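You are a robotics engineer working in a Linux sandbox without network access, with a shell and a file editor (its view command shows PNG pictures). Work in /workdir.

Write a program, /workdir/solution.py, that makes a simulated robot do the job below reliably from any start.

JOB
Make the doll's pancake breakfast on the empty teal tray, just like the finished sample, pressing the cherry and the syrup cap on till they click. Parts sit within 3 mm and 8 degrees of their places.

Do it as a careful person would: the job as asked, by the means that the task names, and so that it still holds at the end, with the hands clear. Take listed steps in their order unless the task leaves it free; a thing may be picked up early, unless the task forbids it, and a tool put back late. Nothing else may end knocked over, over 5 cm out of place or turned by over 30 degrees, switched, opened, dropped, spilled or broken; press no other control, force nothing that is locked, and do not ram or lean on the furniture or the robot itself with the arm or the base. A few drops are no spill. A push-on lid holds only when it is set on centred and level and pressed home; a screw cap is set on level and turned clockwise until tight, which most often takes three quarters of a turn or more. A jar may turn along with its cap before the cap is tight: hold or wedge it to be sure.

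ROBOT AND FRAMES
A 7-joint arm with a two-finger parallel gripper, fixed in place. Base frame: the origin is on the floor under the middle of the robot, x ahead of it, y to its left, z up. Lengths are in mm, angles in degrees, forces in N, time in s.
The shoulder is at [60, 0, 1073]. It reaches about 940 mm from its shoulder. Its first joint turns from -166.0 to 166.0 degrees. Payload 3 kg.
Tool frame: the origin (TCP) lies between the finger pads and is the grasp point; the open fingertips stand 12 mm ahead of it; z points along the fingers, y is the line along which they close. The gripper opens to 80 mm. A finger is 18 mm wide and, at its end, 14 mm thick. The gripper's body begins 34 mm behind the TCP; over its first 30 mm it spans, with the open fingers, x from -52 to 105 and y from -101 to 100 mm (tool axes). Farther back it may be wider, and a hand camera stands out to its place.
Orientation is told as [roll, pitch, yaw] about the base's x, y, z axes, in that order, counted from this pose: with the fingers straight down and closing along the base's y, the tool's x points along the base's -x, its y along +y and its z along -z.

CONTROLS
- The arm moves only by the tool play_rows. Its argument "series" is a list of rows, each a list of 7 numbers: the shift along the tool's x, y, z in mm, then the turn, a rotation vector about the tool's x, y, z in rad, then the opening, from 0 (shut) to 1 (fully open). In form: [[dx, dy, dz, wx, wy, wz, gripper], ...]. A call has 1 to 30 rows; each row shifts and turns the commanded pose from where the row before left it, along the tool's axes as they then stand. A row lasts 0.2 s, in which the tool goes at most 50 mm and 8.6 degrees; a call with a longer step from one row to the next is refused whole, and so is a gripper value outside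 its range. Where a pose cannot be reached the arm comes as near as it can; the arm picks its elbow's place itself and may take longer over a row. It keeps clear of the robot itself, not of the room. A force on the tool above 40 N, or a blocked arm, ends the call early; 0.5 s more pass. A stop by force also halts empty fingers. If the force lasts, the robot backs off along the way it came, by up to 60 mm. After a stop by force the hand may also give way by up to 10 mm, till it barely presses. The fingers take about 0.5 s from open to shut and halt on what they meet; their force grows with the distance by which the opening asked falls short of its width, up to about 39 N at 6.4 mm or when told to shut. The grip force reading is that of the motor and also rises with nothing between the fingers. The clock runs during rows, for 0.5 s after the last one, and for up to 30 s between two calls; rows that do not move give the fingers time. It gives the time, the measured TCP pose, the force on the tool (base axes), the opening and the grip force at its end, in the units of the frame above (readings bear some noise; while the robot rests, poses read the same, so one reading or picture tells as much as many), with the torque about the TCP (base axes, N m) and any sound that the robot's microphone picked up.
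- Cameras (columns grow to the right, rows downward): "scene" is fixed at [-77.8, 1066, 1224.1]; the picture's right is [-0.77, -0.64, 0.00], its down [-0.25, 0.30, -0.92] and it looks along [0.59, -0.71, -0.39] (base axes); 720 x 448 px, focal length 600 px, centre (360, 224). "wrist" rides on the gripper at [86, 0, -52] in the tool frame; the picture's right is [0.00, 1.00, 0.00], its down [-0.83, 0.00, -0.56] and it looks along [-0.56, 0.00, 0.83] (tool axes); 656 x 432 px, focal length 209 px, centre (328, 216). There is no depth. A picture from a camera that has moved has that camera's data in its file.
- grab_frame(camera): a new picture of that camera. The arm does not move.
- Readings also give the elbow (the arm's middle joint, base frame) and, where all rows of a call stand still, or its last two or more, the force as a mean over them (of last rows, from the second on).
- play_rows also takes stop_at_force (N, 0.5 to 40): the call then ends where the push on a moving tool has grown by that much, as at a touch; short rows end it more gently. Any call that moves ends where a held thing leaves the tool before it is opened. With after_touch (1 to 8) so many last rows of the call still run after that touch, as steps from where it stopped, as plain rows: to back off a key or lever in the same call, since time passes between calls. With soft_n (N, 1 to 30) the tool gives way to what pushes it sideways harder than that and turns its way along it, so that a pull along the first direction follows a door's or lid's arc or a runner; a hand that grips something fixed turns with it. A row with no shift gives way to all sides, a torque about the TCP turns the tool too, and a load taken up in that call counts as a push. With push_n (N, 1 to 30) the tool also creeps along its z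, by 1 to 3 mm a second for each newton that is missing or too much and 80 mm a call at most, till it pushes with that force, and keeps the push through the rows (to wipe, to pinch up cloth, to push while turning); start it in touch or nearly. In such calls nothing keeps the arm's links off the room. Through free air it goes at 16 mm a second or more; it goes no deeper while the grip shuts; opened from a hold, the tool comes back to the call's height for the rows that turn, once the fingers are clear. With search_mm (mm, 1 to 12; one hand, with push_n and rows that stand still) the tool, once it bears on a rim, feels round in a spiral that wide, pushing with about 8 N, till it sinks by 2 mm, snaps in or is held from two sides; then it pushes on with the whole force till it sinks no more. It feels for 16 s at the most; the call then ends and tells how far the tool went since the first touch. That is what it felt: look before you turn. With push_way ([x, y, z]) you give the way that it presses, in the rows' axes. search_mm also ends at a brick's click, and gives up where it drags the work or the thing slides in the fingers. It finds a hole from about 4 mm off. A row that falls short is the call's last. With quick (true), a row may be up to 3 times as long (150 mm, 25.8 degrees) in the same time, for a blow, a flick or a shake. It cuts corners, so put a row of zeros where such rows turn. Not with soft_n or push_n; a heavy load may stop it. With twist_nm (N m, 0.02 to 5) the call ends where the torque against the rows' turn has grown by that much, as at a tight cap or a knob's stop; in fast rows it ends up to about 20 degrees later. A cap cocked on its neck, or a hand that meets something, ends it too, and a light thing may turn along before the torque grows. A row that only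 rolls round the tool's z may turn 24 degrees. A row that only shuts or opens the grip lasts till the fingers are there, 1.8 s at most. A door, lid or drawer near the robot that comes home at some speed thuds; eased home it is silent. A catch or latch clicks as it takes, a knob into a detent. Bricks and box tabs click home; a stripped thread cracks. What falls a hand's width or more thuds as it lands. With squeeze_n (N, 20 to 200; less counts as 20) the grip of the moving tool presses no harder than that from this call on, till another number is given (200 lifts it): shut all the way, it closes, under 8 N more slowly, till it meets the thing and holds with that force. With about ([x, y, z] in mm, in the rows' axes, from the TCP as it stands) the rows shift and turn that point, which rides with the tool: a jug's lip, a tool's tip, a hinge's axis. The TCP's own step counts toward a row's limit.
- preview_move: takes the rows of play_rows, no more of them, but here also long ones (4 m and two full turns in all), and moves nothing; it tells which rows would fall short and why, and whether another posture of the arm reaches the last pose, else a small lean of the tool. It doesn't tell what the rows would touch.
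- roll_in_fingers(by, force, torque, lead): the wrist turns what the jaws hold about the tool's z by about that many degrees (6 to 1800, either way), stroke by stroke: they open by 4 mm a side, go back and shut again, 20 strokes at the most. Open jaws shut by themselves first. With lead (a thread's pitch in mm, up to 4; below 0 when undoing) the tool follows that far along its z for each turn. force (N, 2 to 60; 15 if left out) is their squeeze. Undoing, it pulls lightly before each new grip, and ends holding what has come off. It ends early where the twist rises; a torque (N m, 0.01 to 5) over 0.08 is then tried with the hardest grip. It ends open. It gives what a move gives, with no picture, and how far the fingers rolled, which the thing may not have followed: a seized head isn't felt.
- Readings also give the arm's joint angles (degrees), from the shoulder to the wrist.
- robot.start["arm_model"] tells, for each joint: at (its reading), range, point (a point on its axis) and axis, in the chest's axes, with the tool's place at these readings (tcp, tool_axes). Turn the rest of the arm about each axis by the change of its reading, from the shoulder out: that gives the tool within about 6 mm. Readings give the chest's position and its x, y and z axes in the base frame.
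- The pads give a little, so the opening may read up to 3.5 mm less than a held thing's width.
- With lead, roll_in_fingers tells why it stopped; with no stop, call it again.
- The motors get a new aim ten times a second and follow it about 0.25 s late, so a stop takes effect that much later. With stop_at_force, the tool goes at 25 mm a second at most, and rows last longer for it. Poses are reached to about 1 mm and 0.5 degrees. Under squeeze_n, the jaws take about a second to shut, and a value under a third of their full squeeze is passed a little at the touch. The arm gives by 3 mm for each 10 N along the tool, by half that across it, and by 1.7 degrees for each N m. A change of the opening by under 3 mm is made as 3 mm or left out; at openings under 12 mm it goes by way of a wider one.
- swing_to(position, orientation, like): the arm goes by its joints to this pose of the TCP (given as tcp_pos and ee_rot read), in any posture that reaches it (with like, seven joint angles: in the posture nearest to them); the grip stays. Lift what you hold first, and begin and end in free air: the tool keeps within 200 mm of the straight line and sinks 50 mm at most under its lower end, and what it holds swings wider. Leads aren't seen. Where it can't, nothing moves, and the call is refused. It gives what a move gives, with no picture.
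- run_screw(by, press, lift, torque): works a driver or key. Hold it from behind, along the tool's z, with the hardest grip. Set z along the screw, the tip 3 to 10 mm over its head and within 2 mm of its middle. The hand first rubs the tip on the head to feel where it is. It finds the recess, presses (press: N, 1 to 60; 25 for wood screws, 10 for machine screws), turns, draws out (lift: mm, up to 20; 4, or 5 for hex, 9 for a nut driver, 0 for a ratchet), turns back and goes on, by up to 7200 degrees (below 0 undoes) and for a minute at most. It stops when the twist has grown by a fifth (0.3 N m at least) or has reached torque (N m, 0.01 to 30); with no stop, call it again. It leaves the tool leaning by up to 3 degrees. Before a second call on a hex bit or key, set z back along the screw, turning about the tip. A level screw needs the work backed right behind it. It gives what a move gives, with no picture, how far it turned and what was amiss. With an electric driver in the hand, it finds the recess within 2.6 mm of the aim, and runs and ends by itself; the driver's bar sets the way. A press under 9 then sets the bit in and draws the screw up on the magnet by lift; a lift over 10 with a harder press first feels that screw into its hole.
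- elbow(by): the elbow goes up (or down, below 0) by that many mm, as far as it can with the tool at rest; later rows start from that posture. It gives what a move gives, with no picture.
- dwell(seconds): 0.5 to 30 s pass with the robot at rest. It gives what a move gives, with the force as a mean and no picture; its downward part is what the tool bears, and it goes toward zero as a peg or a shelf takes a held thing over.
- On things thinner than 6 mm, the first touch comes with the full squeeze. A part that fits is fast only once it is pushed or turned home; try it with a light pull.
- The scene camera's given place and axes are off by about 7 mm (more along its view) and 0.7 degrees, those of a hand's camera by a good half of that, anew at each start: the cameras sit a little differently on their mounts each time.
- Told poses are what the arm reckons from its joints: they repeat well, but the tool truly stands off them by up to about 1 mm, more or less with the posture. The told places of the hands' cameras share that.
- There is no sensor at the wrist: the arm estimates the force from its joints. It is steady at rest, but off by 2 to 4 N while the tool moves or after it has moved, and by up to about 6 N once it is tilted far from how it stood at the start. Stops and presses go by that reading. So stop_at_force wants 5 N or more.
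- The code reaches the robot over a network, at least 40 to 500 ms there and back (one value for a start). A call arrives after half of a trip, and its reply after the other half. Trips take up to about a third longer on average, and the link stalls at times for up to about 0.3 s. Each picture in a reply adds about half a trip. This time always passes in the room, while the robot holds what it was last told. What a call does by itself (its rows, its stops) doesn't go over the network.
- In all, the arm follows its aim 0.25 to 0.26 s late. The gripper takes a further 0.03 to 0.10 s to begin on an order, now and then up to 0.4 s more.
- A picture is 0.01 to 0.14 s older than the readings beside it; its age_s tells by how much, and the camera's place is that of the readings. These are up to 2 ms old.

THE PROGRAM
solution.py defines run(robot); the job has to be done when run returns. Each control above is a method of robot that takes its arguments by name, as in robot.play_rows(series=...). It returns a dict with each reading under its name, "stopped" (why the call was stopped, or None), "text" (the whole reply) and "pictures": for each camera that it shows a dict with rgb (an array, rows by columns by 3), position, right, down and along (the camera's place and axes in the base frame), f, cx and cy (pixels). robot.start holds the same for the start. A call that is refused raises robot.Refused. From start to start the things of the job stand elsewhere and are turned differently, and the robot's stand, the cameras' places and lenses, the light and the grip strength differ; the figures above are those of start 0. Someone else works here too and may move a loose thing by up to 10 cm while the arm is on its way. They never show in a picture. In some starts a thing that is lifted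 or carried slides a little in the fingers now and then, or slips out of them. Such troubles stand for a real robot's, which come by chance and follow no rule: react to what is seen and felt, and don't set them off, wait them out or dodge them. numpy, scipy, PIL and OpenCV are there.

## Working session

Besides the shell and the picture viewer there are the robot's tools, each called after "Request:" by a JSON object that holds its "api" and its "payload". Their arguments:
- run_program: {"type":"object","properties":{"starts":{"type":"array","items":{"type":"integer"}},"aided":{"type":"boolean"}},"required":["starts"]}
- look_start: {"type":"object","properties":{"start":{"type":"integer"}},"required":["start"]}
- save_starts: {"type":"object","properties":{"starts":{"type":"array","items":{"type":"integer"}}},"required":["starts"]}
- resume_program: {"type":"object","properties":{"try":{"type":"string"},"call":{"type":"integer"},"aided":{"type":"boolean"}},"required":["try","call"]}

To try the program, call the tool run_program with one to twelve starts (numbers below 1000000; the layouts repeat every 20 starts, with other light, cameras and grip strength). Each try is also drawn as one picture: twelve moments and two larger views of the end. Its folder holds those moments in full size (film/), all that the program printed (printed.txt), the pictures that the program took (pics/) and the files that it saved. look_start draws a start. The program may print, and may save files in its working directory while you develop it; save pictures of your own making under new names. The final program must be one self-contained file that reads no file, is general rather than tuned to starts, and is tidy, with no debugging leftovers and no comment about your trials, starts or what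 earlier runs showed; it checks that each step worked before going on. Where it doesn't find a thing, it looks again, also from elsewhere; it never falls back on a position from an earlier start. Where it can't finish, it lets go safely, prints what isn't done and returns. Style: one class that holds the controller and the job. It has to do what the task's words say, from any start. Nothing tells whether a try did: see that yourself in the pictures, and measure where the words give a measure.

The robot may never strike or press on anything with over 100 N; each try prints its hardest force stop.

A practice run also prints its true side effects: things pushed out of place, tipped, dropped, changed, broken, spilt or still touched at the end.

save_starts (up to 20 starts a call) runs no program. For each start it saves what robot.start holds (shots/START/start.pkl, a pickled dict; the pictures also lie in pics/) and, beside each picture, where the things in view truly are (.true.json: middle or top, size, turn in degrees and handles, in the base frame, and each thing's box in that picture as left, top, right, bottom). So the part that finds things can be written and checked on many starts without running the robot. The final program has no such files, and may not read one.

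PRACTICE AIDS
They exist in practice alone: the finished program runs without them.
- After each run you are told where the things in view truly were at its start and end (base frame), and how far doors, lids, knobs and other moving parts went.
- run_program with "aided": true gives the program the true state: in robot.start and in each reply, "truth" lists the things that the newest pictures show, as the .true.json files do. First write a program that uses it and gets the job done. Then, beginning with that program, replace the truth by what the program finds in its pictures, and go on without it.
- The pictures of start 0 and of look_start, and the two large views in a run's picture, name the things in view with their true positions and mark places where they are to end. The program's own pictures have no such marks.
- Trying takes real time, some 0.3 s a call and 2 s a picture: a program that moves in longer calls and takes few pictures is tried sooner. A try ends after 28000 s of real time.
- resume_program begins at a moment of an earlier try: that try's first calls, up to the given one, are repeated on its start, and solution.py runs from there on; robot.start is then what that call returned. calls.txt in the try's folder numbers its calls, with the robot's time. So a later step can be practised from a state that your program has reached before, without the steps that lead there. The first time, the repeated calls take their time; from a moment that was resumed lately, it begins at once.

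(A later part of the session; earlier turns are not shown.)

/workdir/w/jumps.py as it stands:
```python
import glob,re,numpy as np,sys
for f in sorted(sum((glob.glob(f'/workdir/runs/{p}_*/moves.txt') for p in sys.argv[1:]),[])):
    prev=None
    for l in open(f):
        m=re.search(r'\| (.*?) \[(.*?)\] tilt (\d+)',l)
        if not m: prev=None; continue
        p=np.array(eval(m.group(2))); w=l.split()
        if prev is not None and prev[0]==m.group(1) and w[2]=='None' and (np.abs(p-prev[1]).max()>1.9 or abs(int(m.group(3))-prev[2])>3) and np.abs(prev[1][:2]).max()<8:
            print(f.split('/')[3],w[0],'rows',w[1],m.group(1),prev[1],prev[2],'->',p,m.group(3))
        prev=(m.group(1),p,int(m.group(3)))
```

Request:
{"api": "run_program", "payload": {"starts": [3159,5094,6000,206,2063,1058,6002,7005,7007,7010,7012,7016], "aided": true}}

```text
start 3159: the program ran to its end; ended at 654 s after 418 calls; force stops 0; side effects: none; picture: runs/045_start3159/film.png
truly, at the start (base frame, mm): doll breakfast tray middle [453.0, 297.0, 799.0], turned -45.0 degrees; large foam pancake middle [328.0, 412.0, 764.0], turned -28.0 degrees; large foam pancake middle [674.0, 102.0, 764.0], turned -179.0 degrees; medium foam pancake middle [426.0, 142.0, 764.0], turned 157.0 degrees; medium foam pancake middle [276.0, 341.0, 764.0], turned -47.0 degrees; small foam pancake middle [598.0, 76.0, 764.0], turned 133.0 degrees; small foam pancake middle [566.0, -31.0, 764.0], turned 60.0 degrees; foam cream swirl middle [344.0, 194.0, 765.0], turned 62.0 degrees; toy strawberry middle [648.0, 183.0, 770.0], turned 116.0 degrees; toy strawberry middle [556.0, 126.0, 770.0], turned 178.0 degrees; toy strawberry middle [366.0, 238.0, 770.0], turned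 168.0 degrees; doll egg cup middle [486.0, 22.0, 770.0], turned -89.0 degrees; toy egg middle [523.0, 60.0, 771.0], turned -142.0 degrees; toy juice tumbler middle [589.0, 235.0, 776.0], turned 143.0 degrees; toy syrup bottle middle [655.0, -44.0, 781.0], turned 32.0 degrees; toy cherry middle [391.0, 442.0, 768.0], turned 169.0 degrees
truly, at the end (base frame, mm): doll breakfast tray middle [452.0, 297.0, 799.0], turned -45.0 degrees; large foam pancake middle [414.0, 337.0, 785.0], turned 12.0 degrees; large foam pancake middle [414.0, 336.0, 777.0], turned -109.0 degrees; medium foam pancake middle [414.0, 336.0, 793.0], turned -141.0 degrees; medium foam pancake middle [413.0, 337.0, 801.0], turned -26.0 degrees; small foam pancake middle [413.0, 337.0, 817.0], turned -149.0 degrees; small foam pancake middle [413.0, 337.0, 809.0], turned 140.0 degrees; foam cream swirl middle [413.0, 337.0, 826.0], turned 106.0 degrees; toy strawberry middle [456.0, 233.0, 781.0], turned -9.0 degrees; toy strawberry middle [481.0, 207.0, 781.0], turned 43.0 degrees; toy strawberry middle [430.0, 259.0, 781.0], turned -44.0 degrees; doll egg cup middle [489.0, 264.0, 779.0], turned 70.0 degrees; toy egg middle [489.0, 263.0, 791.0], turned 131.0 degrees; toy juice tumbler middle [540.0, 266.0, 785.0], turned 13.0 degrees; toy syrup bottle middle [492.0, 315.0, 790.0], turned -49.0 degrees; toy cherry middle [414.0, 336.0, 840.0], turned -140.0 degrees
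The breakfast is made.
JUDGE [] 1.4 t=654 pics=89

start 5094: the program ran to its end; ended at 920 s after 548 calls; force stops 0; side effects: none; picture: runs/045_start5094/film.png
truly, at the start (base frame, mm): doll breakfast tray middle [537.0, 70.0, 799.0], turned -92.0 degrees; large foam pancake middle [497.0, 258.0, 764.0], turned -91.0 degrees; large foam pancake middle [388.0, -209.0, 764.0], turned -151.0 degrees; medium foam pancake middle [534.0, -132.0, 764.0], turned -53.0 degrees; medium foam pancake middle [343.0, 208.0, 764.0], turned 109.0 degrees; small foam pancake middle [553.0, -237.0, 764.0], turned -129.0 degrees; small foam pancake middle [428.0, -20.0, 764.0], turned -91.0 degrees; foam cream swirl middle [426.0, 186.0, 765.0], turned 20.0 degrees; toy strawberry middle [412.0, 246.0, 770.0], turned -39.0 degrees; toy strawberry middle [375.0, 124.0, 770.0], turned 147.0 degrees; toy strawberry middle [462.0, -196.0, 770.0], turned -103.0 degrees; doll egg cup middle [468.0, -308.0, 770.0], turned 52.0 degrees; toy egg middle [430.0, 93.0, 771.0], turned -144.0 degrees; toy juice tumbler middle [369.0, -61.0, 776.0], turned -105.0 degrees; toy syrup bottle middle [447.0, -117.0, 781.0], turned 82.0 degrees; toy cherry middle [367.0, 425.0, 768.0], turned 52.0 degrees
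truly, at the end (base frame, mm): doll breakfast tray middle [537.0, 70.0, 799.0], turned -92.0 degrees; large foam pancake middle [539.0, 125.0, 785.0], turned -86.0 degrees; large foam pancake middle [539.0, 125.0, 777.0], turned -90.0 degrees; medium foam pancake middle [540.0, 126.0, 801.0], turned 1.0 degrees; medium foam pancake middle [540.0, 126.0, 793.0], turned 116.0 degrees; small foam pancake middle [539.0, 125.0, 817.0], turned -73.0 degrees; small foam pancake middle [539.0, 125.0, 809.0], turned -64.0 degrees; foam cream swirl middle [539.0, 125.0, 826.0], turned 6.0 degrees; toy strawberry middle [491.0, -13.0, 781.0], turned 150.0 degrees; toy strawberry middle [493.0, 24.0, 781.0], turned -25.0 degrees; toy strawberry middle [495.0, 60.0, 781.0], turned 83.0 degrees; doll egg cup middle [538.0, 20.0, 779.0], turned 127.0 degrees; toy egg middle [538.0, 20.0, 791.0], turned 79.0 degrees; toy juice tumbler middle [575.0, -15.0, 785.0], turned -143.0 degrees; toy syrup bottle middle [577.0, 53.0, 790.0], turned -93.0 degrees; toy cherry middle [539.0, 125.0, 840.0], turned 32.0 degrees
the syrup bottle does not show clearly
the bottle's label faces the wrong way
the syrup bottle does not go onto its seat
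the tumbler does not go onto its seat
the tumbler does not go onto its seat
The breakfast is made.
JUDGE [] 1.5 t=919 pics=119

start 6000: the program ran to its end; ended at 705 s after 452 calls; force stops 0; side effects: none; picture: runs/045_start6000/film.png
truly, at the start (base frame, mm): doll breakfast tray middle [558.0, 474.0, 799.0], turned -45.0 degrees; large foam pancake middle [490.0, 646.0, 764.0], turned -106.0 degrees; large foam pancake middle [628.0, 289.0, 764.0], turned -2.0 degrees; medium foam pancake middle [815.0, 321.0, 764.0], turned -119.0 degrees; medium foam pancake middle [374.0, 487.0, 764.0], turned -23.0 degrees; small foam pancake middle [683.0, 366.0, 764.0], turned -90.0 degrees; small foam pancake middle [488.0, 303.0, 764.0], turned -147.0 degrees; foam cream swirl middle [431.0, 390.0, 765.0], turned 100.0 degrees; toy strawberry middle [404.0, 432.0, 770.0], turned 134.0 degrees; toy strawberry middle [450.0, 563.0, 770.0], turned -163.0 degrees; toy strawberry middle [762.0, 129.0, 770.0], turned 131.0 degrees; doll egg cup middle [678.0, 230.0, 770.0], turned 130.0 degrees; toy egg middle [591.0, 235.0, 771.0], turned -69.0 degrees; toy juice tumbler middle [862.0, 215.0, 776.0], turned 95.0 degrees; toy syrup bottle middle [535.0, 343.0, 781.0], turned 75.0 degrees; toy cherry middle [309.0, 511.0, 768.0], turned 112.0 degrees
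truly, at the end (base frame, mm): doll breakfast tray middle [558.0, 475.0, 799.0], turned -45.0 degrees; large foam pancake middle [520.0, 513.0, 777.0], turned -142.0 degrees; large foam pancake middle [519.0, 514.0, 785.0], turned 53.0 degrees; medium foam pancake middle [520.0, 514.0, 793.0], turned -132.0 degrees; medium foam pancake middle [520.0, 514.0, 801.0], turned -5.0 degrees; small foam pancake middle [520.0, 513.0, 817.0], turned -50.0 degrees; small foam pancake middle [520.0, 514.0, 809.0], turned -98.0 degrees; foam cream swirl middle [520.0, 514.0, 826.0], turned 134.0 degrees; toy strawberry middle [562.0, 411.0, 781.0], turned -14.0 degrees; toy strawberry middle [588.0, 385.0, 781.0], turned 173.0 degrees; toy strawberry middle [537.0, 436.0, 781.0], turned -65.0 degrees; doll egg cup middle [596.0, 441.0, 779.0], turned -166.0 degrees; toy egg middle [595.0, 442.0, 791.0], turned -167.0 degrees; toy juice tumbler middle [646.0, 444.0, 785.0], turned -113.0 degrees; toy syrup bottle middle [599.0, 492.0, 790.0], turned -44.0 degrees; toy cherry middle [519.0, 514.0, 840.0], turned 131.0 degrees
the syrup bottle does not show clearly
the syrup bottle does not go onto its seat
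The breakfast is made.
JUDGE [] 1.5 t=704 pics=95

start 206: the program ran to its end; ended at 774 s after 436 calls; force stops 0; side effects: none; picture: runs/045_start206/film.png
truly, at the start (base frame, mm): doll breakfast tray middle [577.0, 470.0, 799.0], turned -45.0 degrees; large foam pancake middle [417.0, 555.0, 764.0], turned -45.0 degrees; large foam pancake middle [748.0, 187.0, 764.0], turned -45.0 degrees; medium foam pancake middle [766.0, 279.0, 764.0], turned -114.0 degrees; medium foam pancake middle [415.0, 409.0, 764.0], turned -44.0 degrees; small foam pancake middle [878.0, 243.0, 764.0], turned 39.0 degrees; small foam pancake middle [689.0, 338.0, 764.0], turned -99.0 degrees; foam cream swirl middle [517.0, 370.0, 765.0], turned 55.0 degrees; toy strawberry middle [642.0, 290.0, 770.0], turned -8.0 degrees; toy strawberry middle [510.0, 600.0, 770.0], turned -14.0 degrees; toy strawberry middle [683.0, 227.0, 770.0], turned -44.0 degrees; doll egg cup middle [535.0, 273.0, 770.0], turned 32.0 degrees; toy egg middle [483.0, 284.0, 771.0], turned 101.0 degrees; toy juice tumbler middle [896.0, 181.0, 776.0], turned -34.0 degrees; toy syrup bottle middle [700.0, 149.0, 781.0], turned -168.0 degrees; toy cherry middle [464.0, 619.0, 768.0], turned -171.0 degrees
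truly, at the end (base frame, mm): doll breakfast tray middle [577.0, 471.0, 799.0], turned -45.0 degrees; large foam pancake middle [538.0, 509.0, 785.0], turned -21.0 degrees; large foam pancake middle [538.0, 509.0, 777.0], turned 22.0 degrees; medium foam pancake middle [538.0, 510.0, 793.0], turned -54.0 degrees; medium foam pancake middle [538.0, 509.0, 801.0], turned -15.0 degrees; small foam pancake middle [538.0, 509.0, 817.0], turned -15.0 degrees; small foam pancake middle [538.0, 509.0, 809.0], turned -45.0 degrees; foam cream swirl middle [538.0, 509.0, 826.0], turned 100.0 degrees; toy strawberry middle [555.0, 432.0, 781.0], turned 113.0 degrees; toy strawberry middle [581.0, 406.0, 781.0], turned -31.0 degrees; toy strawberry middle [606.0, 381.0, 781.0], turned -171.0 degrees; doll egg cup middle [613.0, 437.0, 779.0], turned -15.0 degrees; toy egg middle [613.0, 437.0, 791.0], turned -10.0 degrees; toy juice tumbler middle [664.0, 440.0, 785.0], turned 86.0 degrees; toy syrup bottle middle [617.0, 488.0, 790.0], turned -44.0 degrees; toy cherry middle [538.0, 509.0, 840.0], turned 171.0 degrees
the fingers missed the strawberry
the strawberry is not where it was seen
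The breakfast is made.
JUDGE [] 1.3 t=774 pics=93

start 2063: the program ran to its end; ended at 800 s after 448 calls; force stops 0; side effects: none; picture: runs/045_start2063/film.png
truly, at the start (base frame, mm): doll breakfast tray middle [419.0, 478.0, 799.0], turned -46.0 degrees; large foam pancake middle [285.0, 582.0, 764.0], turned -32.0 degrees; large foam pancake middle [423.0, 299.0, 764.0], turned -25.0 degrees; medium foam pancake middle [578.0, 301.0, 764.0], turned 26.0 degrees; medium foam pancake middle [267.0, 406.0, 764.0], turned 121.0 degrees; small foam pancake middle [701.0, 285.0, 764.0], turned 53.0 degrees; small foam pancake middle [506.0, 323.0, 764.0], turned -132.0 degrees; foam cream swirl middle [351.0, 321.0, 765.0], turned -43.0 degrees; toy strawberry middle [198.0, 461.0, 770.0], turned -90.0 degrees; toy strawberry middle [350.0, 623.0, 770.0], turned -168.0 degrees; toy strawberry middle [556.0, 370.0, 770.0], turned 124.0 degrees; doll egg cup middle [568.0, 145.0, 770.0], turned 90.0 degrees; toy egg middle [716.0, 124.0, 771.0], turned -124.0 degrees; toy juice tumbler middle [493.0, 231.0, 776.0], turned 53.0 degrees; toy syrup bottle middle [645.0, 262.0, 781.0], turned -19.0 degrees; toy cherry middle [335.0, 413.0, 768.0], turned -26.0 degrees
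truly, at the end (base frame, mm): doll breakfast tray middle [419.0, 478.0, 799.0], turned -46.0 degrees; large foam pancake middle [381.0, 518.0, 785.0], turned -13.0 degrees; large foam pancake middle [381.0, 519.0, 777.0], turned 16.0 degrees; medium foam pancake middle [381.0, 518.0, 793.0], turned 76.0 degrees; medium foam pancake middle [381.0, 518.0, 801.0], turned 148.0 degrees; small foam pancake middle [381.0, 518.0, 817.0], turned 116.0 degrees; small foam pancake middle [381.0, 518.0, 809.0], turned -90.0 degrees; foam cream swirl middle [381.0, 518.0, 826.0], turned -19.0 degrees; toy strawberry middle [446.0, 388.0, 781.0], turned 106.0 degrees; toy strawberry middle [422.0, 414.0, 781.0], turned 65.0 degrees; toy strawberry middle [396.0, 440.0, 781.0], turned -89.0 degrees; doll egg cup middle [456.0, 443.0, 779.0], turned 164.0 degrees; toy egg middle [455.0, 443.0, 791.0], turned 148.0 degrees; toy juice tumbler middle [506.0, 445.0, 785.0], turned -36.0 degrees; toy syrup bottle middle [460.0, 495.0, 790.0], turned -46.0 degrees; toy cherry middle [381.0, 518.0, 840.0], turned 7.0 degrees
the egg cup does not show clearly
The breakfast is made.
JUDGE [] 1.5 t=799 pics=92

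start 1058: the program ran to its end; ended at 1039 s after 578 calls; force stops 0; side effects: none; picture: runs/045_start1058/film.png
truly, at the start (base frame, mm): doll breakfast tray middle [346.0, 474.0, 799.0], turned -45.0 degrees; large foam pancake middle [206.0, 568.0, 764.0], turned -39.0 degrees; large foam pancake middle [382.0, 245.0, 764.0], turned -72.0 degrees; medium foam pancake middle [507.0, 239.0, 764.0], turned -174.0 degrees; medium foam pancake middle [138.0, 499.0, 764.0], turned -45.0 degrees; small foam pancake middle [652.0, 173.0, 764.0], turned 46.0 degrees; small foam pancake middle [574.0, 302.0, 764.0], turned 63.0 degrees; foam cream swirl middle [233.0, 415.0, 765.0], turned 81.0 degrees; toy strawberry middle [188.0, 485.0, 770.0], turned 37.0 degrees; toy strawberry middle [272.0, 383.0, 770.0], turned 130.0 degrees; toy strawberry middle [187.0, 376.0, 770.0], turned -150.0 degrees; doll egg cup middle [452.0, 301.0, 770.0], turned 55.0 degrees; toy egg middle [513.0, 64.0, 771.0], turned 109.0 degrees; toy juice tumbler middle [338.0, 340.0, 776.0], turned 169.0 degrees; toy syrup bottle middle [478.0, 397.0, 781.0], turned -39.0 degrees; toy cherry middle [40.0, 606.0, 768.0], turned 75.0 degrees
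truly, at the end (base frame, mm): doll breakfast tray middle [346.0, 474.0, 799.0], turned -45.0 degrees; large foam pancake middle [307.0, 512.0, 785.0], turned -43.0 degrees; large foam pancake middle [307.0, 512.0, 777.0], turned -30.0 degrees; medium foam pancake middle [307.0, 512.0, 793.0], turned -134.0 degrees; medium foam pancake middle [307.0, 512.0, 801.0], turned -30.0 degrees; small foam pancake middle [306.0, 512.0, 809.0], turned 109.0 degrees; small foam pancake middle [307.0, 512.0, 817.0], turned 33.0 degrees; foam cream swirl middle [307.0, 512.0, 826.0], turned 93.0 degrees; toy strawberry middle [375.0, 384.0, 781.0], turned -157.0 degrees; toy strawberry middle [324.0, 435.0, 781.0], turned -107.0 degrees; toy strawberry middle [350.0, 410.0, 781.0], turned 54.0 degrees; doll egg cup middle [382.0, 440.0, 779.0], turned 1.0 degrees; toy egg middle [383.0, 441.0, 791.0], turned 25.0 degrees; toy juice tumbler middle [434.0, 443.0, 785.0], turned -126.0 degrees; toy syrup bottle middle [386.0, 492.0, 790.0], turned -44.0 degrees; toy cherry middle [307.0, 512.0, 840.0], turned 60.0 degrees
the syrup bottle does not show clearly
the tumbler does not go onto its seat
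the tumbler does not go onto its seat
the small pancake does not go onto its seat
The breakfast is made.
JUDGE [] 1.4 t=1039 pics=110

start 6002: the program ran to its end; ended at 796 s after 413 calls; force stops 0; side effects: none; picture: runs/045_start6002/film.png
truly, at the start (base frame, mm): doll breakfast tray middle [488.0, 333.0, 799.0], turned -45.0 degrees; large foam pancake middle [360.0, 435.0, 764.0], turned -46.0 degrees; large foam pancake middle [701.0, 56.0, 764.0], turned -134.0 degrees; medium foam pancake middle [767.0, 105.0, 764.0], turned -141.0 degrees; medium foam pancake middle [305.0, 316.0, 764.0], turned -75.0 degrees; small foam pancake middle [548.0, 164.0, 764.0], turned 120.0 degrees; small foam pancake middle [433.0, 185.0, 764.0], turned -110.0 degrees; foam cream swirl middle [377.0, 298.0, 765.0], turned 64.0 degrees; toy strawberry middle [377.0, 222.0, 770.0], turned 109.0 degrees; toy strawberry middle [597.0, 140.0, 770.0], turned -43.0 degrees; toy strawberry middle [426.0, 257.0, 770.0], turned -138.0 degrees; doll egg cup middle [636.0, 70.0, 770.0], turned 134.0 degrees; toy egg middle [557.0, 43.0, 771.0], turned -128.0 degrees; toy juice tumbler middle [713.0, 181.0, 776.0], turned -150.0 degrees; toy syrup bottle middle [798.0, 14.0, 781.0], turned -165.0 degrees; toy cherry middle [186.0, 378.0, 768.0], turned -124.0 degrees
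truly, at the end (base frame, mm): doll breakfast tray middle [488.0, 333.0, 799.0], turned -45.0 degrees; large foam pancake middle [449.0, 372.0, 785.0], turned -17.0 degrees; large foam pancake middle [449.0, 372.0, 777.0], turned -62.0 degrees; medium foam pancake middle [449.0, 372.0, 801.0], turned -79.0 degrees; medium foam pancake middle [449.0, 372.0, 793.0], turned -47.0 degrees; small foam pancake middle [449.0, 372.0, 817.0], turned -167.0 degrees; small foam pancake middle [449.0, 372.0, 809.0], turned -57.0 degrees; foam cream swirl middle [449.0, 372.0, 826.0], turned 111.0 degrees; toy strawberry middle [465.0, 294.0, 781.0], turned -116.0 degrees; toy strawberry middle [517.0, 243.0, 781.0], turned -135.0 degrees; toy strawberry middle [492.0, 268.0, 781.0], turned 106.0 degrees; doll egg cup middle [525.0, 298.0, 779.0], turned 95.0 degrees; toy egg middle [525.0, 299.0, 791.0], turned 151.0 degrees; toy juice tumbler middle [576.0, 301.0, 785.0], turned 134.0 degrees; toy syrup bottle middle [528.0, 349.0, 790.0], turned -43.0 degrees; toy cherry middle [449.0, 372.0, 840.0], turned -126.0 degrees
The breakfast is made.
JUDGE [] 1.2 t=795 pics=89

start 7005: the program ran to its end; ended at 891 s after 478 calls; force stops 0; side effects: none; picture: runs/045_start7005/film.png
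truly, at the start (base frame, mm): doll breakfast tray middle [577.0, 457.0, 799.0], turned -45.0 degrees; large foam pancake middle [454.0, 404.0, 764.0], turned -66.0 degrees; large foam pancake middle [584.0, 254.0, 764.0], turned -50.0 degrees; medium foam pancake middle [722.0, 196.0, 764.0], turned -125.0 degrees; medium foam pancake middle [436.0, 549.0, 764.0], turned 0.0 degrees; small foam pancake middle [876.0, 251.0, 764.0], turned -84.0 degrees; small foam pancake middle [816.0, 76.0, 764.0], turned -14.0 degrees; foam cream swirl middle [486.0, 613.0, 765.0], turned -72.0 degrees; toy strawberry middle [497.0, 304.0, 770.0], turned 166.0 degrees; toy strawberry middle [687.0, 354.0, 770.0], turned -28.0 degrees; toy strawberry middle [544.0, 340.0, 770.0], turned -31.0 degrees; doll egg cup middle [854.0, 163.0, 770.0], turned 121.0 degrees; toy egg middle [715.0, 280.0, 771.0], turned 80.0 degrees; toy juice tumbler middle [758.0, 113.0, 776.0], turned 179.0 degrees; toy syrup bottle middle [648.0, 321.0, 781.0], turned -91.0 degrees; toy cherry middle [407.0, 473.0, 768.0], turned 34.0 degrees
truly, at the end (base frame, mm): doll breakfast tray middle [578.0, 457.0, 799.0], turned -45.0 degrees; large foam pancake middle [538.0, 496.0, 785.0], turned -35.0 degrees; large foam pancake middle [538.0, 496.0, 777.0], turned 7.0 degrees; medium foam pancake middle [539.0, 496.0, 793.0], turned -68.0 degrees; medium foam pancake middle [539.0, 496.0, 801.0], turned 8.0 degrees; small foam pancake middle [539.0, 496.0, 809.0], turned -142.0 degrees; small foam pancake middle [539.0, 496.0, 817.0], turned 52.0 degrees; foam cream swirl middle [539.0, 496.0, 826.0], turned -97.0 degrees; toy strawberry middle [581.0, 393.0, 781.0], turned 33.0 degrees; toy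 strawberry middle [555.0, 418.0, 781.0], turned 94.0 degrees; toy strawberry middle [606.0, 368.0, 781.0], turned -173.0 degrees; doll egg cup middle [615.0, 423.0, 779.0], turned -57.0 degrees; toy egg middle [614.0, 423.0, 791.0], turned -21.0 degrees; toy juice tumbler middle [665.0, 427.0, 785.0], turned 110.0 degrees; toy syrup bottle middle [617.0, 474.0, 790.0], turned -45.0 degrees; toy cherry middle [538.0, 496.0, 840.0], turned 87.0 degrees
the syrup bottle does not show clearly
the syrup bottle does not go onto its seat
The breakfast is made.
JUDGE [] 1.5 t=890 pics=107

start 7007: the program ran to its end; ended at 864 s after 502 calls; force stops 0; side effects: none; picture: runs/045_start7007/film.png
truly, at the start (base frame, mm): doll breakfast tray middle [452.0, 439.0, 799.0], turned -45.0 degrees; large foam pancake middle [334.0, 558.0, 764.0], turned -88.0 degrees; large foam pancake middle [426.0, 300.0, 764.0], turned -48.0 degrees; medium foam pancake middle [671.0, 228.0, 764.0], turned 20.0 degrees; medium foam pancake middle [258.0, 471.0, 764.0], turned -38.0 degrees; small foam pancake middle [762.0, 187.0, 764.0], turned -21.0 degrees; small foam pancake middle [587.0, 127.0, 764.0], turned 71.0 degrees; foam cream swirl middle [368.0, 369.0, 765.0], turned -38.0 degrees; toy strawberry middle [561.0, 184.0, 770.0], turned 46.0 degrees; toy strawberry middle [494.0, 202.0, 770.0], turned 15.0 degrees; toy strawberry middle [545.0, 273.0, 770.0], turned 42.0 degrees; doll egg cup middle [305.0, 366.0, 770.0], turned 56.0 degrees; toy egg middle [471.0, 242.0, 771.0], turned -92.0 degrees; toy juice tumbler middle [621.0, 340.0, 776.0], turned -151.0 degrees; toy syrup bottle middle [636.0, 86.0, 781.0], turned -54.0 degrees; toy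 cherry middle [413.0, 601.0, 768.0], turned 111.0 degrees
truly, at the end (base frame, mm): doll breakfast tray middle [452.0, 439.0, 799.0], turned -45.0 degrees; large foam pancake middle [413.0, 478.0, 785.0], turned -65.0 degrees; large foam pancake middle [413.0, 478.0, 777.0], turned -10.0 degrees; medium foam pancake middle [413.0, 478.0, 801.0], turned 78.0 degrees; medium foam pancake middle [414.0, 477.0, 793.0], turned -15.0 degrees; small foam pancake middle [414.0, 478.0, 817.0], turned 54.0 degrees; small foam pancake middle [413.0, 478.0, 809.0], turned 134.0 degrees; foam cream swirl middle [414.0, 478.0, 826.0], turned 15.0 degrees; toy strawberry middle [430.0, 400.0, 781.0], turned -167.0 degrees; toy strawberry middle [482.0, 349.0, 781.0], turned -111.0 degrees; toy strawberry middle [456.0, 374.0, 781.0], turned -117.0 degrees; doll egg cup middle [489.0, 406.0, 779.0], turned -17.0 degrees; toy egg middle [489.0, 405.0, 791.0], turned 162.0 degrees; toy juice tumbler middle [540.0, 408.0, 785.0], turned 119.0 degrees; toy syrup bottle middle [492.0, 456.0, 790.0], turned -42.0 degrees; toy cherry middle [414.0, 478.0, 840.0], turned 25.0 degrees
the syrup bottle slipped out
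the syrup bottle does not show clearly
The breakfast is made.
JUDGE [] 1.3 t=864 pics=114

start 7010: the program ran to its end; ended at 746 s after 454 calls; force stops 0; side effects: none; picture: runs/045_start7010/film.png
truly, at the start (base frame, mm): doll breakfast tray middle [411.0, 406.0, 799.0], turned -46.0 degrees; large foam pancake middle [308.0, 527.0, 764.0], turned -125.0 degrees; large foam pancake middle [447.0, 202.0, 764.0], turned -19.0 degrees; medium foam pancake middle [608.0, 199.0, 764.0], turned -28.0 degrees; medium foam pancake middle [339.0, 309.0, 764.0], turned -66.0 degrees; small foam pancake middle [555.0, 124.0, 764.0], turned -70.0 degrees; small foam pancake middle [564.0, 324.0, 764.0], turned 91.0 degrees; foam cream swirl middle [237.0, 368.0, 765.0], turned 118.0 degrees; toy strawberry middle [295.0, 356.0, 770.0], turned -105.0 degrees; toy strawberry middle [417.0, 266.0, 770.0], turned 66.0 degrees; toy strawberry middle [256.0, 448.0, 770.0], turned 37.0 degrees; doll egg cup middle [747.0, 166.0, 770.0], turned 11.0 degrees; toy egg middle [475.0, 107.0, 771.0], turned -69.0 degrees; toy juice tumbler middle [668.0, 256.0, 776.0], turned -65.0 degrees; toy syrup bottle middle [545.0, 247.0, 781.0], turned 177.0 degrees; toy cherry middle [302.0, 258.0, 768.0], turned -48.0 degrees
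truly, at the end (base frame, mm): doll breakfast tray middle [411.0, 406.0, 799.0], turned -46.0 degrees; large foam pancake middle [373.0, 446.0, 777.0], turned -103.0 degrees; large foam pancake middle [373.0, 446.0, 785.0], turned 22.0 degrees; medium foam pancake middle [373.0, 446.0, 801.0], turned 41.0 degrees; medium foam pancake middle [373.0, 445.0, 793.0], turned -30.0 degrees; small foam pancake middle [373.0, 446.0, 817.0], turned -13.0 degrees; small foam pancake middle [373.0, 446.0, 809.0], turned 131.0 degrees; foam cream swirl middle [373.0, 446.0, 826.0], turned 135.0 degrees; toy strawberry middle [414.0, 342.0, 781.0], turned 106.0 degrees; toy strawberry middle [388.0, 367.0, 781.0], turned -153.0 degrees; toy strawberry middle [439.0, 315.0, 781.0], turned -138.0 degrees; doll egg cup middle [448.0, 372.0, 779.0], turned -43.0 degrees; toy egg middle [448.0, 372.0, 791.0], turned -159.0 degrees; toy juice tumbler middle [498.0, 373.0, 785.0], turned -148.0 degrees; toy syrup bottle middle [452.0, 422.0, 790.0], turned -47.0 degrees; toy cherry middle [373.0, 446.0, 840.0], turned -16.0 degrees
the egg cup does not go onto its seat
The breakfast is made.
JUDGE [] 1.3 t=746 pics=92

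start 7012: the program ran to its end; ended at 853 s after 454 calls; force stops 0; side effects: none; picture: runs/045_start7012/film.png
truly, at the start (base frame, mm): doll breakfast tray middle [589.0, 439.0, 799.0], turned -46.0 degrees; large foam pancake middle [453.0, 523.0, 764.0], turned -45.0 degrees; large foam pancake middle [631.0, 221.0, 764.0], turned -4.0 degrees; medium foam pancake middle [762.0, 62.0, 764.0], turned 142.0 degrees; medium foam pancake middle [420.0, 385.0, 764.0], turned 145.0 degrees; small foam pancake middle [898.0, 230.0, 764.0], turned -65.0 degrees; small foam pancake middle [796.0, 143.0, 764.0], turned -24.0 degrees; foam cream swirl middle [511.0, 312.0, 765.0], turned 61.0 degrees; toy strawberry middle [437.0, 448.0, 770.0], turned -6.0 degrees; toy strawberry middle [749.0, 340.0, 770.0], turned -151.0 degrees; toy strawberry middle [708.0, 163.0, 770.0], turned 99.0 degrees; doll egg cup middle [719.0, 279.0, 770.0], turned -125.0 degrees; toy egg middle [730.0, 213.0, 771.0], turned -70.0 degrees; toy juice tumbler middle [667.0, 311.0, 776.0], turned 37.0 degrees; toy syrup bottle middle [795.0, 244.0, 781.0], turned -90.0 degrees; toy cherry middle [334.0, 493.0, 768.0], turned -134.0 degrees
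truly, at the end (base frame, mm): doll breakfast tray middle [589.0, 439.0, 799.0], turned -46.0 degrees; large foam pancake middle [551.0, 478.0, 785.0], turned -30.0 degrees; large foam pancake middle [550.0, 479.0, 777.0], turned 45.0 degrees; medium foam pancake middle [551.0, 479.0, 793.0], turned -143.0 degrees; medium foam pancake middle [550.0, 478.0, 801.0], turned -171.0 degrees; small foam pancake middle [551.0, 479.0, 817.0], turned -106.0 degrees; small foam pancake middle [551.0, 479.0, 809.0], turned 46.0 degrees; foam cream swirl middle [551.0, 479.0, 826.0], turned 104.0 degrees; toy strawberry middle [615.0, 348.0, 781.0], turned -143.0 degrees; toy strawberry middle [591.0, 374.0, 781.0], turned 78.0 degrees; toy strawberry middle [565.0, 400.0, 781.0], turned -98.0 degrees; doll egg cup middle [625.0, 404.0, 779.0], turned -167.0 degrees; toy egg middle [625.0, 404.0, 791.0], turned -167.0 degrees; toy juice tumbler middle [676.0, 406.0, 785.0], turned 97.0 degrees; toy syrup bottle middle [630.0, 455.0, 790.0], turned -47.0 degrees; toy cherry middle [551.0, 479.0, 840.0], turned -124.0 degrees
the tumbler does not go onto its seat
The breakfast is made.
JUDGE [] 1.6 t=853 pics=92

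start 7016: the program ran to its end; ended at 1202 s after 631 calls; force stops 0; side effects: none; picture: runs/045_start7016/film.png
truly, at the start (base frame, mm): doll breakfast tray middle [417.0, 545.0, 799.0], turned -45.0 degrees; large foam pancake middle [341.0, 695.0, 764.0], turned -122.0 degrees; large foam pancake middle [477.0, 277.0, 764.0], turned 46.0 degrees; medium foam pancake middle [639.0, 374.0, 764.0], turned 74.0 degrees; medium foam pancake middle [244.0, 595.0, 764.0], turned 60.0 degrees; small foam pancake middle [395.0, 413.0, 764.0], turned 177.0 degrees; small foam pancake middle [655.0, 293.0, 764.0], turned 118.0 degrees; foam cream swirl middle [354.0, 352.0, 765.0], turned 59.0 degrees; toy strawberry middle [472.0, 371.0, 770.0], turned 22.0 degrees; toy strawberry middle [487.0, 409.0, 770.0], turned 139.0 degrees; toy strawberry middle [289.0, 457.0, 770.0], turned -130.0 degrees; doll egg cup middle [725.0, 285.0, 770.0], turned 154.0 degrees; toy egg middle [608.0, 429.0, 771.0], turned 174.0 degrees; toy juice tumbler middle [556.0, 304.0, 776.0], turned 16.0 degrees; toy syrup bottle middle [548.0, 452.0, 781.0], turned 162.0 degrees; toy cherry middle [188.0, 562.0, 768.0], turned -126.0 degrees
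truly, at the end (base frame, mm): doll breakfast tray middle [417.0, 544.0, 799.0], turned -45.0 degrees; large foam pancake middle [377.0, 583.0, 777.0], turned -143.0 degrees; large foam pancake middle [377.0, 583.0, 785.0], turned 99.0 degrees; medium foam pancake middle [378.0, 583.0, 793.0], turned 123.0 degrees; medium foam pancake middle [377.0, 583.0, 801.0], turned 54.0 degrees; small foam pancake middle [377.0, 583.0, 817.0], turned -141.0 degrees; small foam pancake middle [377.0, 583.0, 809.0], turned 163.0 degrees; foam cream swirl middle [377.0, 583.0, 826.0], turned 86.0 degrees; toy strawberry middle [394.0, 506.0, 781.0], turned 163.0 degrees; toy strawberry middle [421.0, 481.0, 781.0], turned -2.0 degrees; toy strawberry middle [446.0, 455.0, 781.0], turned 66.0 degrees; doll egg cup middle [454.0, 511.0, 779.0], turned 109.0 degrees; toy egg middle [453.0, 511.0, 791.0], turned 59.0 degrees; toy juice tumbler middle [504.0, 515.0, 785.0], turned -76.0 degrees; toy syrup bottle middle [456.0, 562.0, 790.0], turned -43.0 degrees; toy cherry middle [377.0, 583.0, 840.0], turned -122.0 degrees
the egg cup does not show clearly
The breakfast is made.
JUDGE [] 2.1 t=1202 pics=188
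```

```bash
cd /workdir/runs; cut -c1-230 045_start7016/trace.txt | grep -v "judge\|labelfit\|picked" | head -130
```

```text
[200 p95 t424] tray pose=[416.5,544.8,760.0,315.0] mount=[3.4,5.8,11.9,-0.2,0.1,0.0] gain=[1.2999999523162842,1.600000023841858,1.600000023841858]
[203 p95 t436] felt error=-0.52 touched=True
[224 p105 t470] survey cpu=23.64 n=16 samples=([-329.1,6.9,0.5]) clutter=179 loose=((small pa,1.00,[346,-9]),(syrup ca,0.99,[414,-11]),(medium p,0.96,[277,36]),(egg cup,0.95,[402,34]),(cream,0.91,[91,-181]),(medium p,0.87,[-158,-8
[224 p105 t470] grasp kind=syrup bottle at=[547.5,452.1,759.4] score=0.77 room=14.42 att=(77.84,0)
[230 p107 t505] near foot=[547.3,451.8,759.3] kind=syrup bottle scores=(0.79,0.83)
[239 p109 t524] hover step=syrup bottle plan={cost=-8.36 room=3.55 lift=0.00 attitude=(231.86,0)} tray=[-0.6,-0.5,-0.2,-0.4] marks=90
[241 p109 t529] down left=-0.04 clicked=False
[245 p110 t533] check off=[-0.0,1.2,-0.0] score=0.69 marks=140 clicked=False
[247 p111 t540] label error=-0.98 shown=0.89
[247 p111 t540] grasp kind=tumbler at=[555.4,304.2,759.6] score=0.73 room=27.68 att=(76.55,0)
[254 p113 t550] near foot=[555.7,304.2,759.8] kind=tumbler scores=(0.67,0.96)
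[262 p114 t566] hover step=tumbler plan={cost=-13.52 room=6.91 lift=0.00 attitude=(-15.84,0)} tray=[0.8,-0.8,-0.3,-0.1] marks=48
[264 p114 t571] down left=0.34 clicked=False
[268 p115 t576] check off=[-0.3,0.5,-0.0] score=0.67 marks=61 clicked=False
[268 p115 t576] grasp kind=strawberry at=[471.8,371.9,759.4] score=0.76 room=20.62 att=(87.08,0)
[274 p117 t585] near foot=[471.9,371.5,759.4] kind=strawberry scores=(0.92,0.88)
[282 p118 t602] hover step=strawberry plan={cost=-12.49 room=6.02 lift=0.00 attitude=(231.51,0)} tray=[-0.8,-0.6,-0.0,-0.2] marks=110
[285 p118 t609] down left=0.07 clicked=False
[289 p119 t613] check off=[-0.5,1.8,0.0] score=0.56 marks=135 clicked=False
[289 p119 t613] grasp kind=strawberry at=[486.5,408.8,759.5] score=0.82 room=11.34 att=(98.78,0)
[296 p121 t625] near foot=[486.4,408.9,759.5] kind=strawberry scores=(0.52,0.83)
[303 p122 t641] hover step=strawberry plan={cost=-2.74 room=1.07 lift=4.00 attitude=(-41.86,0)} tray=[0.1,0.1,-0.2,-0.3] marks=69
[306 p122 t647] down left=3.28 clicked=False
[310 p123 t651] check off=[0.5,0.7,0.0] score=0.67 marks=130 clicked=False
[310 p123 t651] grasp kind=strawberry at=[288.4,456.9,759.5] score=0.64 room=20.78 att=(108.42,0)
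[317 p125 t663] near foot=[288.7,456.6,759.5] kind=strawberry scores=(0.79,0.90)
[325 p126 t681] hover step=strawberry plan={cost=-6.86 room=1.90 lift=4.00 attitude=(-45.28,0)} tray=[0.6,-0.3,-0.4,-0.0] marks=78
[328 p126 t687] down left=2.65 clicked=False
[332 p127 t691] check off=[-1.2,-0.0,0.0] score=0.52 marks=93 clicked=False
[332 p127 t691] grasp kind=egg cup at=[724.6,284.9,759.5] score=0.95 room=19.33 att=(68.21,0)
[339 p129 t703] near foot=[724.4,284.9,759.5] kind=egg cup scores=(0.92,-2.26)
[339 p129 t703] trouble text=the egg cup does not show clearly
[360 p139 t738] survey cpu=23.34 n=11 samples=([-329.1,6.9,0.5]) clutter=186 loose=((large pa,1.00,[-160,53]),(small pa,1.00,[346,-9]),(syrup ca,0.99,[414,-11]),(small pa,0.99,[77,-109]),(medium p,0.96,[277,36]),(medium p,0.96,[-1
[360 p139 t738] grasp kind=egg cup at=[740.4,344.8,759.5] score=0.85 room=44.56 att=(71.87,0)
[367 p141 t774] near foot=[740.1,344.5,759.5] kind=egg cup scores=(0.92,1.00)
[377 p142 t793] hover step=egg cup plan={cost=-10.41 room=4.28 lift=0.00 attitude=(27.40,0)} tray=[-0.1,0.2,0.3,-0.1] marks=89
[379 p142 t798] down left=0.08 clicked=False
[383 p143 t802] check off=[0.2,1.0,-0.0] score=0.67 marks=146 clicked=False
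[383 p143 t802] grasp kind=egg at=[607.4,429.8,759.6] score=0.91 room=21.11 att=(83.13,0)
[389 p145 t811] near foot=[607.5,429.5,759.6] kind=egg scores=(1.00,1.00)
[399 p146 t829] hover step=egg plan={cost=-7.26 room=2.16 lift=3.00 attitude=(-32.60,0)} tray=[-0.0,0.2,-0.4,-0.0] marks=74
[401 p146 t834] down left=1.19 clicked=False
[412 p150 t851] posture kind=egg best={score=0.86 lean=0 bearing=0 foot=[453.1,511.1,779.7] waist=[453.1,511.1,788.7]} first=0.86 other=0.67
[413 p151 t851] check off=[-0.0,-0.3,-0.0] score=0.88 marks=149 clicked=False
[413 p151 t851] grasp kind=large pancake at=[340.9,695.8,759.6] score=1.00 room=10.74 att=(178.01,20)
[419 p153 t863] near foot=[341.1,695.3,759.6] kind=large pancake scores=(1.00,1.00)
[428 p154 t879] hover step=large pancake plan={cost=-0.88 room=2.55 lift=17.00 attitude=(156.44,20)} tray=[0.1,-0.4,-0.4,0.0] marks=147
[431 p154 t891] down left=17.24 clicked=False
[435 p155 t895] check off=[-0.2,-0.0,0.0] score=0.85 marks=166 clicked=False
[435 p155 t895] grasp kind=large pancake at=[475.8,277.7,759.7] score=0.86 room=46.20 att=(78.73,0)
[441 p157 t904] near foot=[476.4,277.7,759.8] kind=large pancake scores=(1.00,1.00)
[454 p158 t926] hover step=large pancake plan={cost=-2.85 room=2.32 lift=13.00 attitude=(126.44,0)} tray=[-0.1,0.3,-0.0,-0.0] marks=138
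[457 p158 t932] down left=49.53 clicked=False
[460 p159 t936] check off=[-0.3,0.1,0.0] score=0.73 marks=143 clicked=False
[460 p159 t936] grasp kind=medium pancake at=[638.1,374.7,759.7] score=1.00 room=48.69 att=(77.95,0)
[466 p161 t943] near foot=[638.3,374.6,759.7] kind=medium pancake scores=(1.00,1.00)
[479 p162 t965] hover step=medium pancake plan={cost=-6.80 room=2.27 lift=5.00 attitude=(126.44,0)} tray=[-0.2,-0.0,-0.3,-0.0] marks=141
[483 p162 t973] down left=42.78 clicked=False
[486 p163 t976] check off=[-0.4,0.5,0.0] score=0.69 marks=144 clicked=False
[486 p163 t976] grasp kind=medium pancake at=[243.3,595.1,759.7] score=0.96 room=11.30 att=(117.87,0)
[492 p165 t984] near foot=[243.4,595.0,759.8] kind=medium pancake scores=(1.00,1.00)
[501 p166 t1000] hover step=medium pancake plan={cost=-11.44 room=4.45 lift=0.00 attitude=(111.44,0)} tray=[-0.2,-0.0,-0.1,-0.0] marks=148
[504 p166 t1006] down left=37.03 clicked=False
[508 p167 t1010] check off=[-0.7,0.4,0.0] score=0.73 marks=147 clicked=False
[508 p167 t1010] grasp kind=small pancake at=[654.9,293.4,759.7] score=1.00 room=18.65 att=(71.26,0)
[514 p169 t1018] near foot=[654.7,293.5,759.8] kind=small pancake scores=(1.00,1.00)
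[529 p170 t1042] hover step=small pancake plan={cost=-9.52 room=2.99 lift=1.00 attitude=(126.44,0)} tray=[-0.1,-0.1,-0.4,-0.0] marks=132
[532 p170 t1050] down left=25.06 clicked=False
[536 p171 t1054] check off=[-0.5,0.1,0.0] score=0.92 marks=135 clicked=False
[536 p171 t1054] grasp kind=small pancake at=[394.1,413.2,759.8] score=0.99 room=10.06 att=(81.03,0)
[541 p173 t1060] near foot=[394.3,413.3,759.8] kind=small pancake scores=(1.00,1.00)
[554 p174 t1081] hover step=small pancake plan={cost=-11.27 room=4.29 lift=0.00 attitude=(121.44,0)} tray=[-0.3,-0.1,-0.1,0.1] marks=132
[557 p174 t1087] down left=20.90 clicked=False
[561 p175 t1092] check off=[-0.7,0.3,-0.0] score=0.75 marks=137 clicked=False
[561 p175 t1092] grasp kind=cream at=[353.3,352.3,759.5] score=0.91 room=49.43 att=(95.21,0)
[566 p177 t1097] near foot=[353.3,352.2,759.6] kind=cream scores=(0.79,0.94)
[579 p178 t1118] hover step=cream plan={cost=-9.33 room=2.80 lift=1.00 attitude=(126.44,0)} tray=[-0.4,-0.0,-0.4,0.1] marks=128
[582 p178 t1125] down left=8.05 clicked=False
[586 p179 t1129] check off=[-0.3,0.3,0.0] score=0.69 marks=138 clicked=False
[586 p179 t1129] grasp kind=cherry at=[187.0,561.5,759.6] score=0.83 room=36.46 att=(122.24,0)
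[591 p181 t1136] near foot=[187.1,561.3,759.7] kind=cherry scores=(0.96,0.96)
[600 p182 t1151] hover step=cherry plan={cost=-9.47 room=2.44 lift=0 attitude=(126.44,0)} tray=[-0.2,-0.2,-0.4,0.1] marks=127
[602 p182 t1156] down left=0.61 clicked=True
[606 p183 t1161] check off=[-1.2,0.3,0.0] score=0.96 marks=139 clicked=True
[606 p183 t1161] grasp kind=syrup cap at=[701.5,244.5,759.5] score=0.99 room=50.00 att=(65.86,0)
[611 p185 t1168] near foot=[701.4,244.3,759.5] kind=syrup cap scores=(1.00,1.00)
[620 p186 t1184] hover step=syrup cap plan={cost=-9.93 room=3.28 lift=0 attitude=(39.81,0)} tray=[-0.6,0.1,0.0,0.2] marks=133
[622 p186 t1189] down left=1.70 clicked=False
[623 p186 t1191] press left=0.60 clicked=True
[628 p187 t1197] check off=[0.2,1.0,0.0] score=0.73 marks=173 clicked=True
```

```bash
cd /workdir/runs; grep -B14 -A8 "small pancake does not go" 045_start1058/trace.txt | cut -c1-230; echo; grep -B5 -A8 "missed the straw" 045_start206/trace.txt | cut -c1-230; echo; grep -B5 -A12 "slipped" 045_start7007/trace.txt | cut -c1-230; cd ../w; python jumps.py 045
```

```text
[415 p89 t774] down left=37.74 clicked=False
[421 p89 t786] down left=19.54 clicked=False
[425 p90 t790] check off=[-0.7,-0.2,0.0] score=0.85 marks=139 clicked=False
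[425 p90 t790] grasp kind=small pancake at=[574.2,302.2,760.2] score=0.99 room=34.64 att=(75.45,0)
[430 p92 t797] near foot=[574.2,302.1,760.2] kind=small pancake scores=(1.00,1.00)
[434 p92 t805] picked yaw=None foot=[0.3,0.0,13.3] w=24.70
[445 p93 t821] hover step=small pancake plan={cost=-11.08 room=4.05 lift=0.00 attitude=(134.20,0)} tray=[-0.7,-0.2,-0.3,0.4] marks=133
[448 p93 t827] down left=28.20 clicked=False
[452 p93 t833] down left=29.30 clicked=False
[456 p93 t839] down left=25.40 clicked=False
[460 p93 t846] down left=28.40 clicked=False
[464 p93 t852] down left=29.60 clicked=False
[468 p93 t858] down left=29.50 clicked=False
[472 p93 t864] down left=24.90 clicked=False
[473 p93 t866] trouble text=the small pancake does not go onto its seat
[481 p93 t886] grasp kind=small pancake at=[652.8,172.7,760.1] score=0.50 room=50.00 att=(41.25,0)
[486 p95 t893] near foot=[654.7,172.1,760.2] kind=small pancake scores=(1.00,1.00)
[490 p95 t901] picked yaw=None foot=[0.3,0.0,13.3] w=24.70
[501 p96 t918] hover step=small pancake plan={cost=-11.02 room=4.06 lift=0.00 attitude=(134.20,0)} tray=[-1.0,-0.4,-0.4,0.4] marks=135
[504 p96 t924] down left=20.89 clicked=False
[508 p97 t928] check off=[0.0,0.0,0.0] score=0.90 marks=133 clicked=False
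[508 p97 t928] grasp kind=cream at=[233.5,415.2,760.0] score=0.98 room=12.14 att=(112.32,0)
[514 p99 t936] near foot=[233.3,415.1,760.1] kind=cream scores=(0.94,0.98)

[78 p27 t182] hover step=tumbler plan={cost=-12.51 room=6.39 lift=0.00 attitude=(-49.02,30)} tray=[-0.1,0.3,0.3,-0.1] marks=132
[81 p27 t188] down left=0.40 clicked=False
[85 p28 t192] check off=[0.0,0.1,0.0] score=0.60 marks=182 clicked=False
[85 p28 t192] grasp kind=strawberry at=[642.0,289.5,760.0] score=0.67 room=9.98 att=(81.44,0)
[91 p30 t203] near foot=[641.7,289.4,760.0] kind=strawberry scores=(0.52,0.75)
[97 p30 t215] trouble text=the fingers missed the strawberry
[98 p30 t216] grasp kind=strawberry at=[641.7,289.4,760.0] score=0.67 room=14.63 att=(116.43,0)
[103 p32 t222] trouble text=the strawberry is not where it was seen
[104 p32 t224] grasp kind=strawberry at=[576.6,229.4,760.1] score=0.69 room=32.62 att=(113.93,0)
[109 p34 t229] near foot=[576.9,229.2,760.1] kind=strawberry scores=(0.69,0.75)
[113 p34 t238] picked yaw=None foot=[-0.3,-0.0,12.8] w=16.20
[117 p35 t245] hover step=strawberry plan={cost=-12.58 room=8.96 lift=0.00 attitude=(226.01,0)} tray=[-0.4,-0.1,-0.3,0.0] marks=124
[119 p35 t250] down left=0.05 clicked=False
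[123 p36 t255] check off=[-0.3,2.0,0.0] score=0.60 marks=179 clicked=False

[40 p18 t76] labelfit n=10 e=(9.04,0.09) true=9.04
[40 p18 t76] grasp kind=syrup bottle at=[635.5,86.3,759.8] score=0.78 room=14.00 att=(38.49,0)
[46 p20 t116] near foot=[635.4,86.0,759.7] kind=syrup bottle scores=(0.83,0.88)
[51 p21 t125] labelfit n=13 e=(10.04,1.00) true=9.04
[51 p21 t125] picked yaw=48.53 foot=[0.1,-0.0,20.3] w=21.50
[52 p21 t126] trouble text=the syrup bottle slipped out
[73 p31 t168] survey cpu=23.60 n=16 samples=([-333.8,-53.3,0.1]) clutter=66 loose=((large pa,1.00,[79,-117]),(small pa,1.00,[315,-125]),(small pa,1.00,[397,40]),(medium p,1.00,[-160,-115]),(medium p,1.00,[304,6]),(large pa,0.99,[-
[73 p31 t168] labelfit n=10 e=(19.04,0.15) true=20.04
[73 p31 t168] grasp kind=syrup bottle at=[635.6,86.5,759.8] score=0.78 room=19.21 att=(188.52,0)
[79 p33 t199] near foot=[635.5,86.5,759.8] kind=syrup bottle scores=(0.85,-0.53)
[79 p33 t199] trouble text=the syrup bottle does not show clearly
[101 p43 t244] survey cpu=20.22 n=16 samples=([-333.8,-53.3,0.1]) clutter=67 loose=((large pa,1.00,[79,-117]),(small pa,1.00,[315,-125]),(small pa,1.00,[397,40]),(medium p,1.00,[-160,-115]),(medium p,1.00,[304,6]),(large pa,0.99,[
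[101 p43 t244] labelfit n=10 e=(17.04,0.04) true=19.04
[101 p43 t244] grasp kind=syrup bottle at=[636.1,30.3,759.8] score=0.82 room=50.00 att=(7.97,10)
[108 p45 t278] near foot=[635.9,30.1,759.8] kind=syrup bottle scores=(0.77,0.79)
[113 p46 t286] labelfit n=13 e=(23.04,0.86) true=19.04
[113 p46 t286] picked yaw=31.02 foot=[-4.3,-0.0,21.9] w=20.90
[117 p47 t293] hover step=syrup bottle plan={cost=-12.75 room=8.28 lift=0.00 attitude=(31.02,10)} tray=[0.2,0.2,-0.2,-0.0] marks=170
045_start1058 104 rows 15 tumbler [-0.   0.6  7.2] 0 -> [ 0.7  0.3 17. ] 2
045_start1058 383 rows 12 small pancake [0.1 0.6 8.7] 1 -> [ 0.1  0.5 14.1] 1
045_start1058 438 rows 6 small pancake [-0.4  0.9  8.5] 2 -> [-2.1  0.9 13.4] 2
045_start206 115 rows 19 strawberry [-1.6 -0.6  2.4] 0 -> [ 0.4 -0.4  2.4] 0
045_start206 160 rows 25 strawberry [-1.3  0.3  3.2] 0 -> [1.2 0.6 3. ] 0
045_start7005 193 rows 20 strawberry [0.4 0.  1.7] 0 -> [-0.3  0.4  2. ] 20
045_start7005 195 rows 20 strawberry [-0.3  0.4  2. ] 20 -> [0.1 0.9 2.1] 1
045_start7007 365 rows 10 small pancake [ 0.8 -0.   8.6] 1 -> [-2.2 -0.3 11.7] 1
045_start7012 76 rows 20 tumbler [-0.3  0.1  6.9] 0 -> [-0.4  0.4 12.5] 0
```

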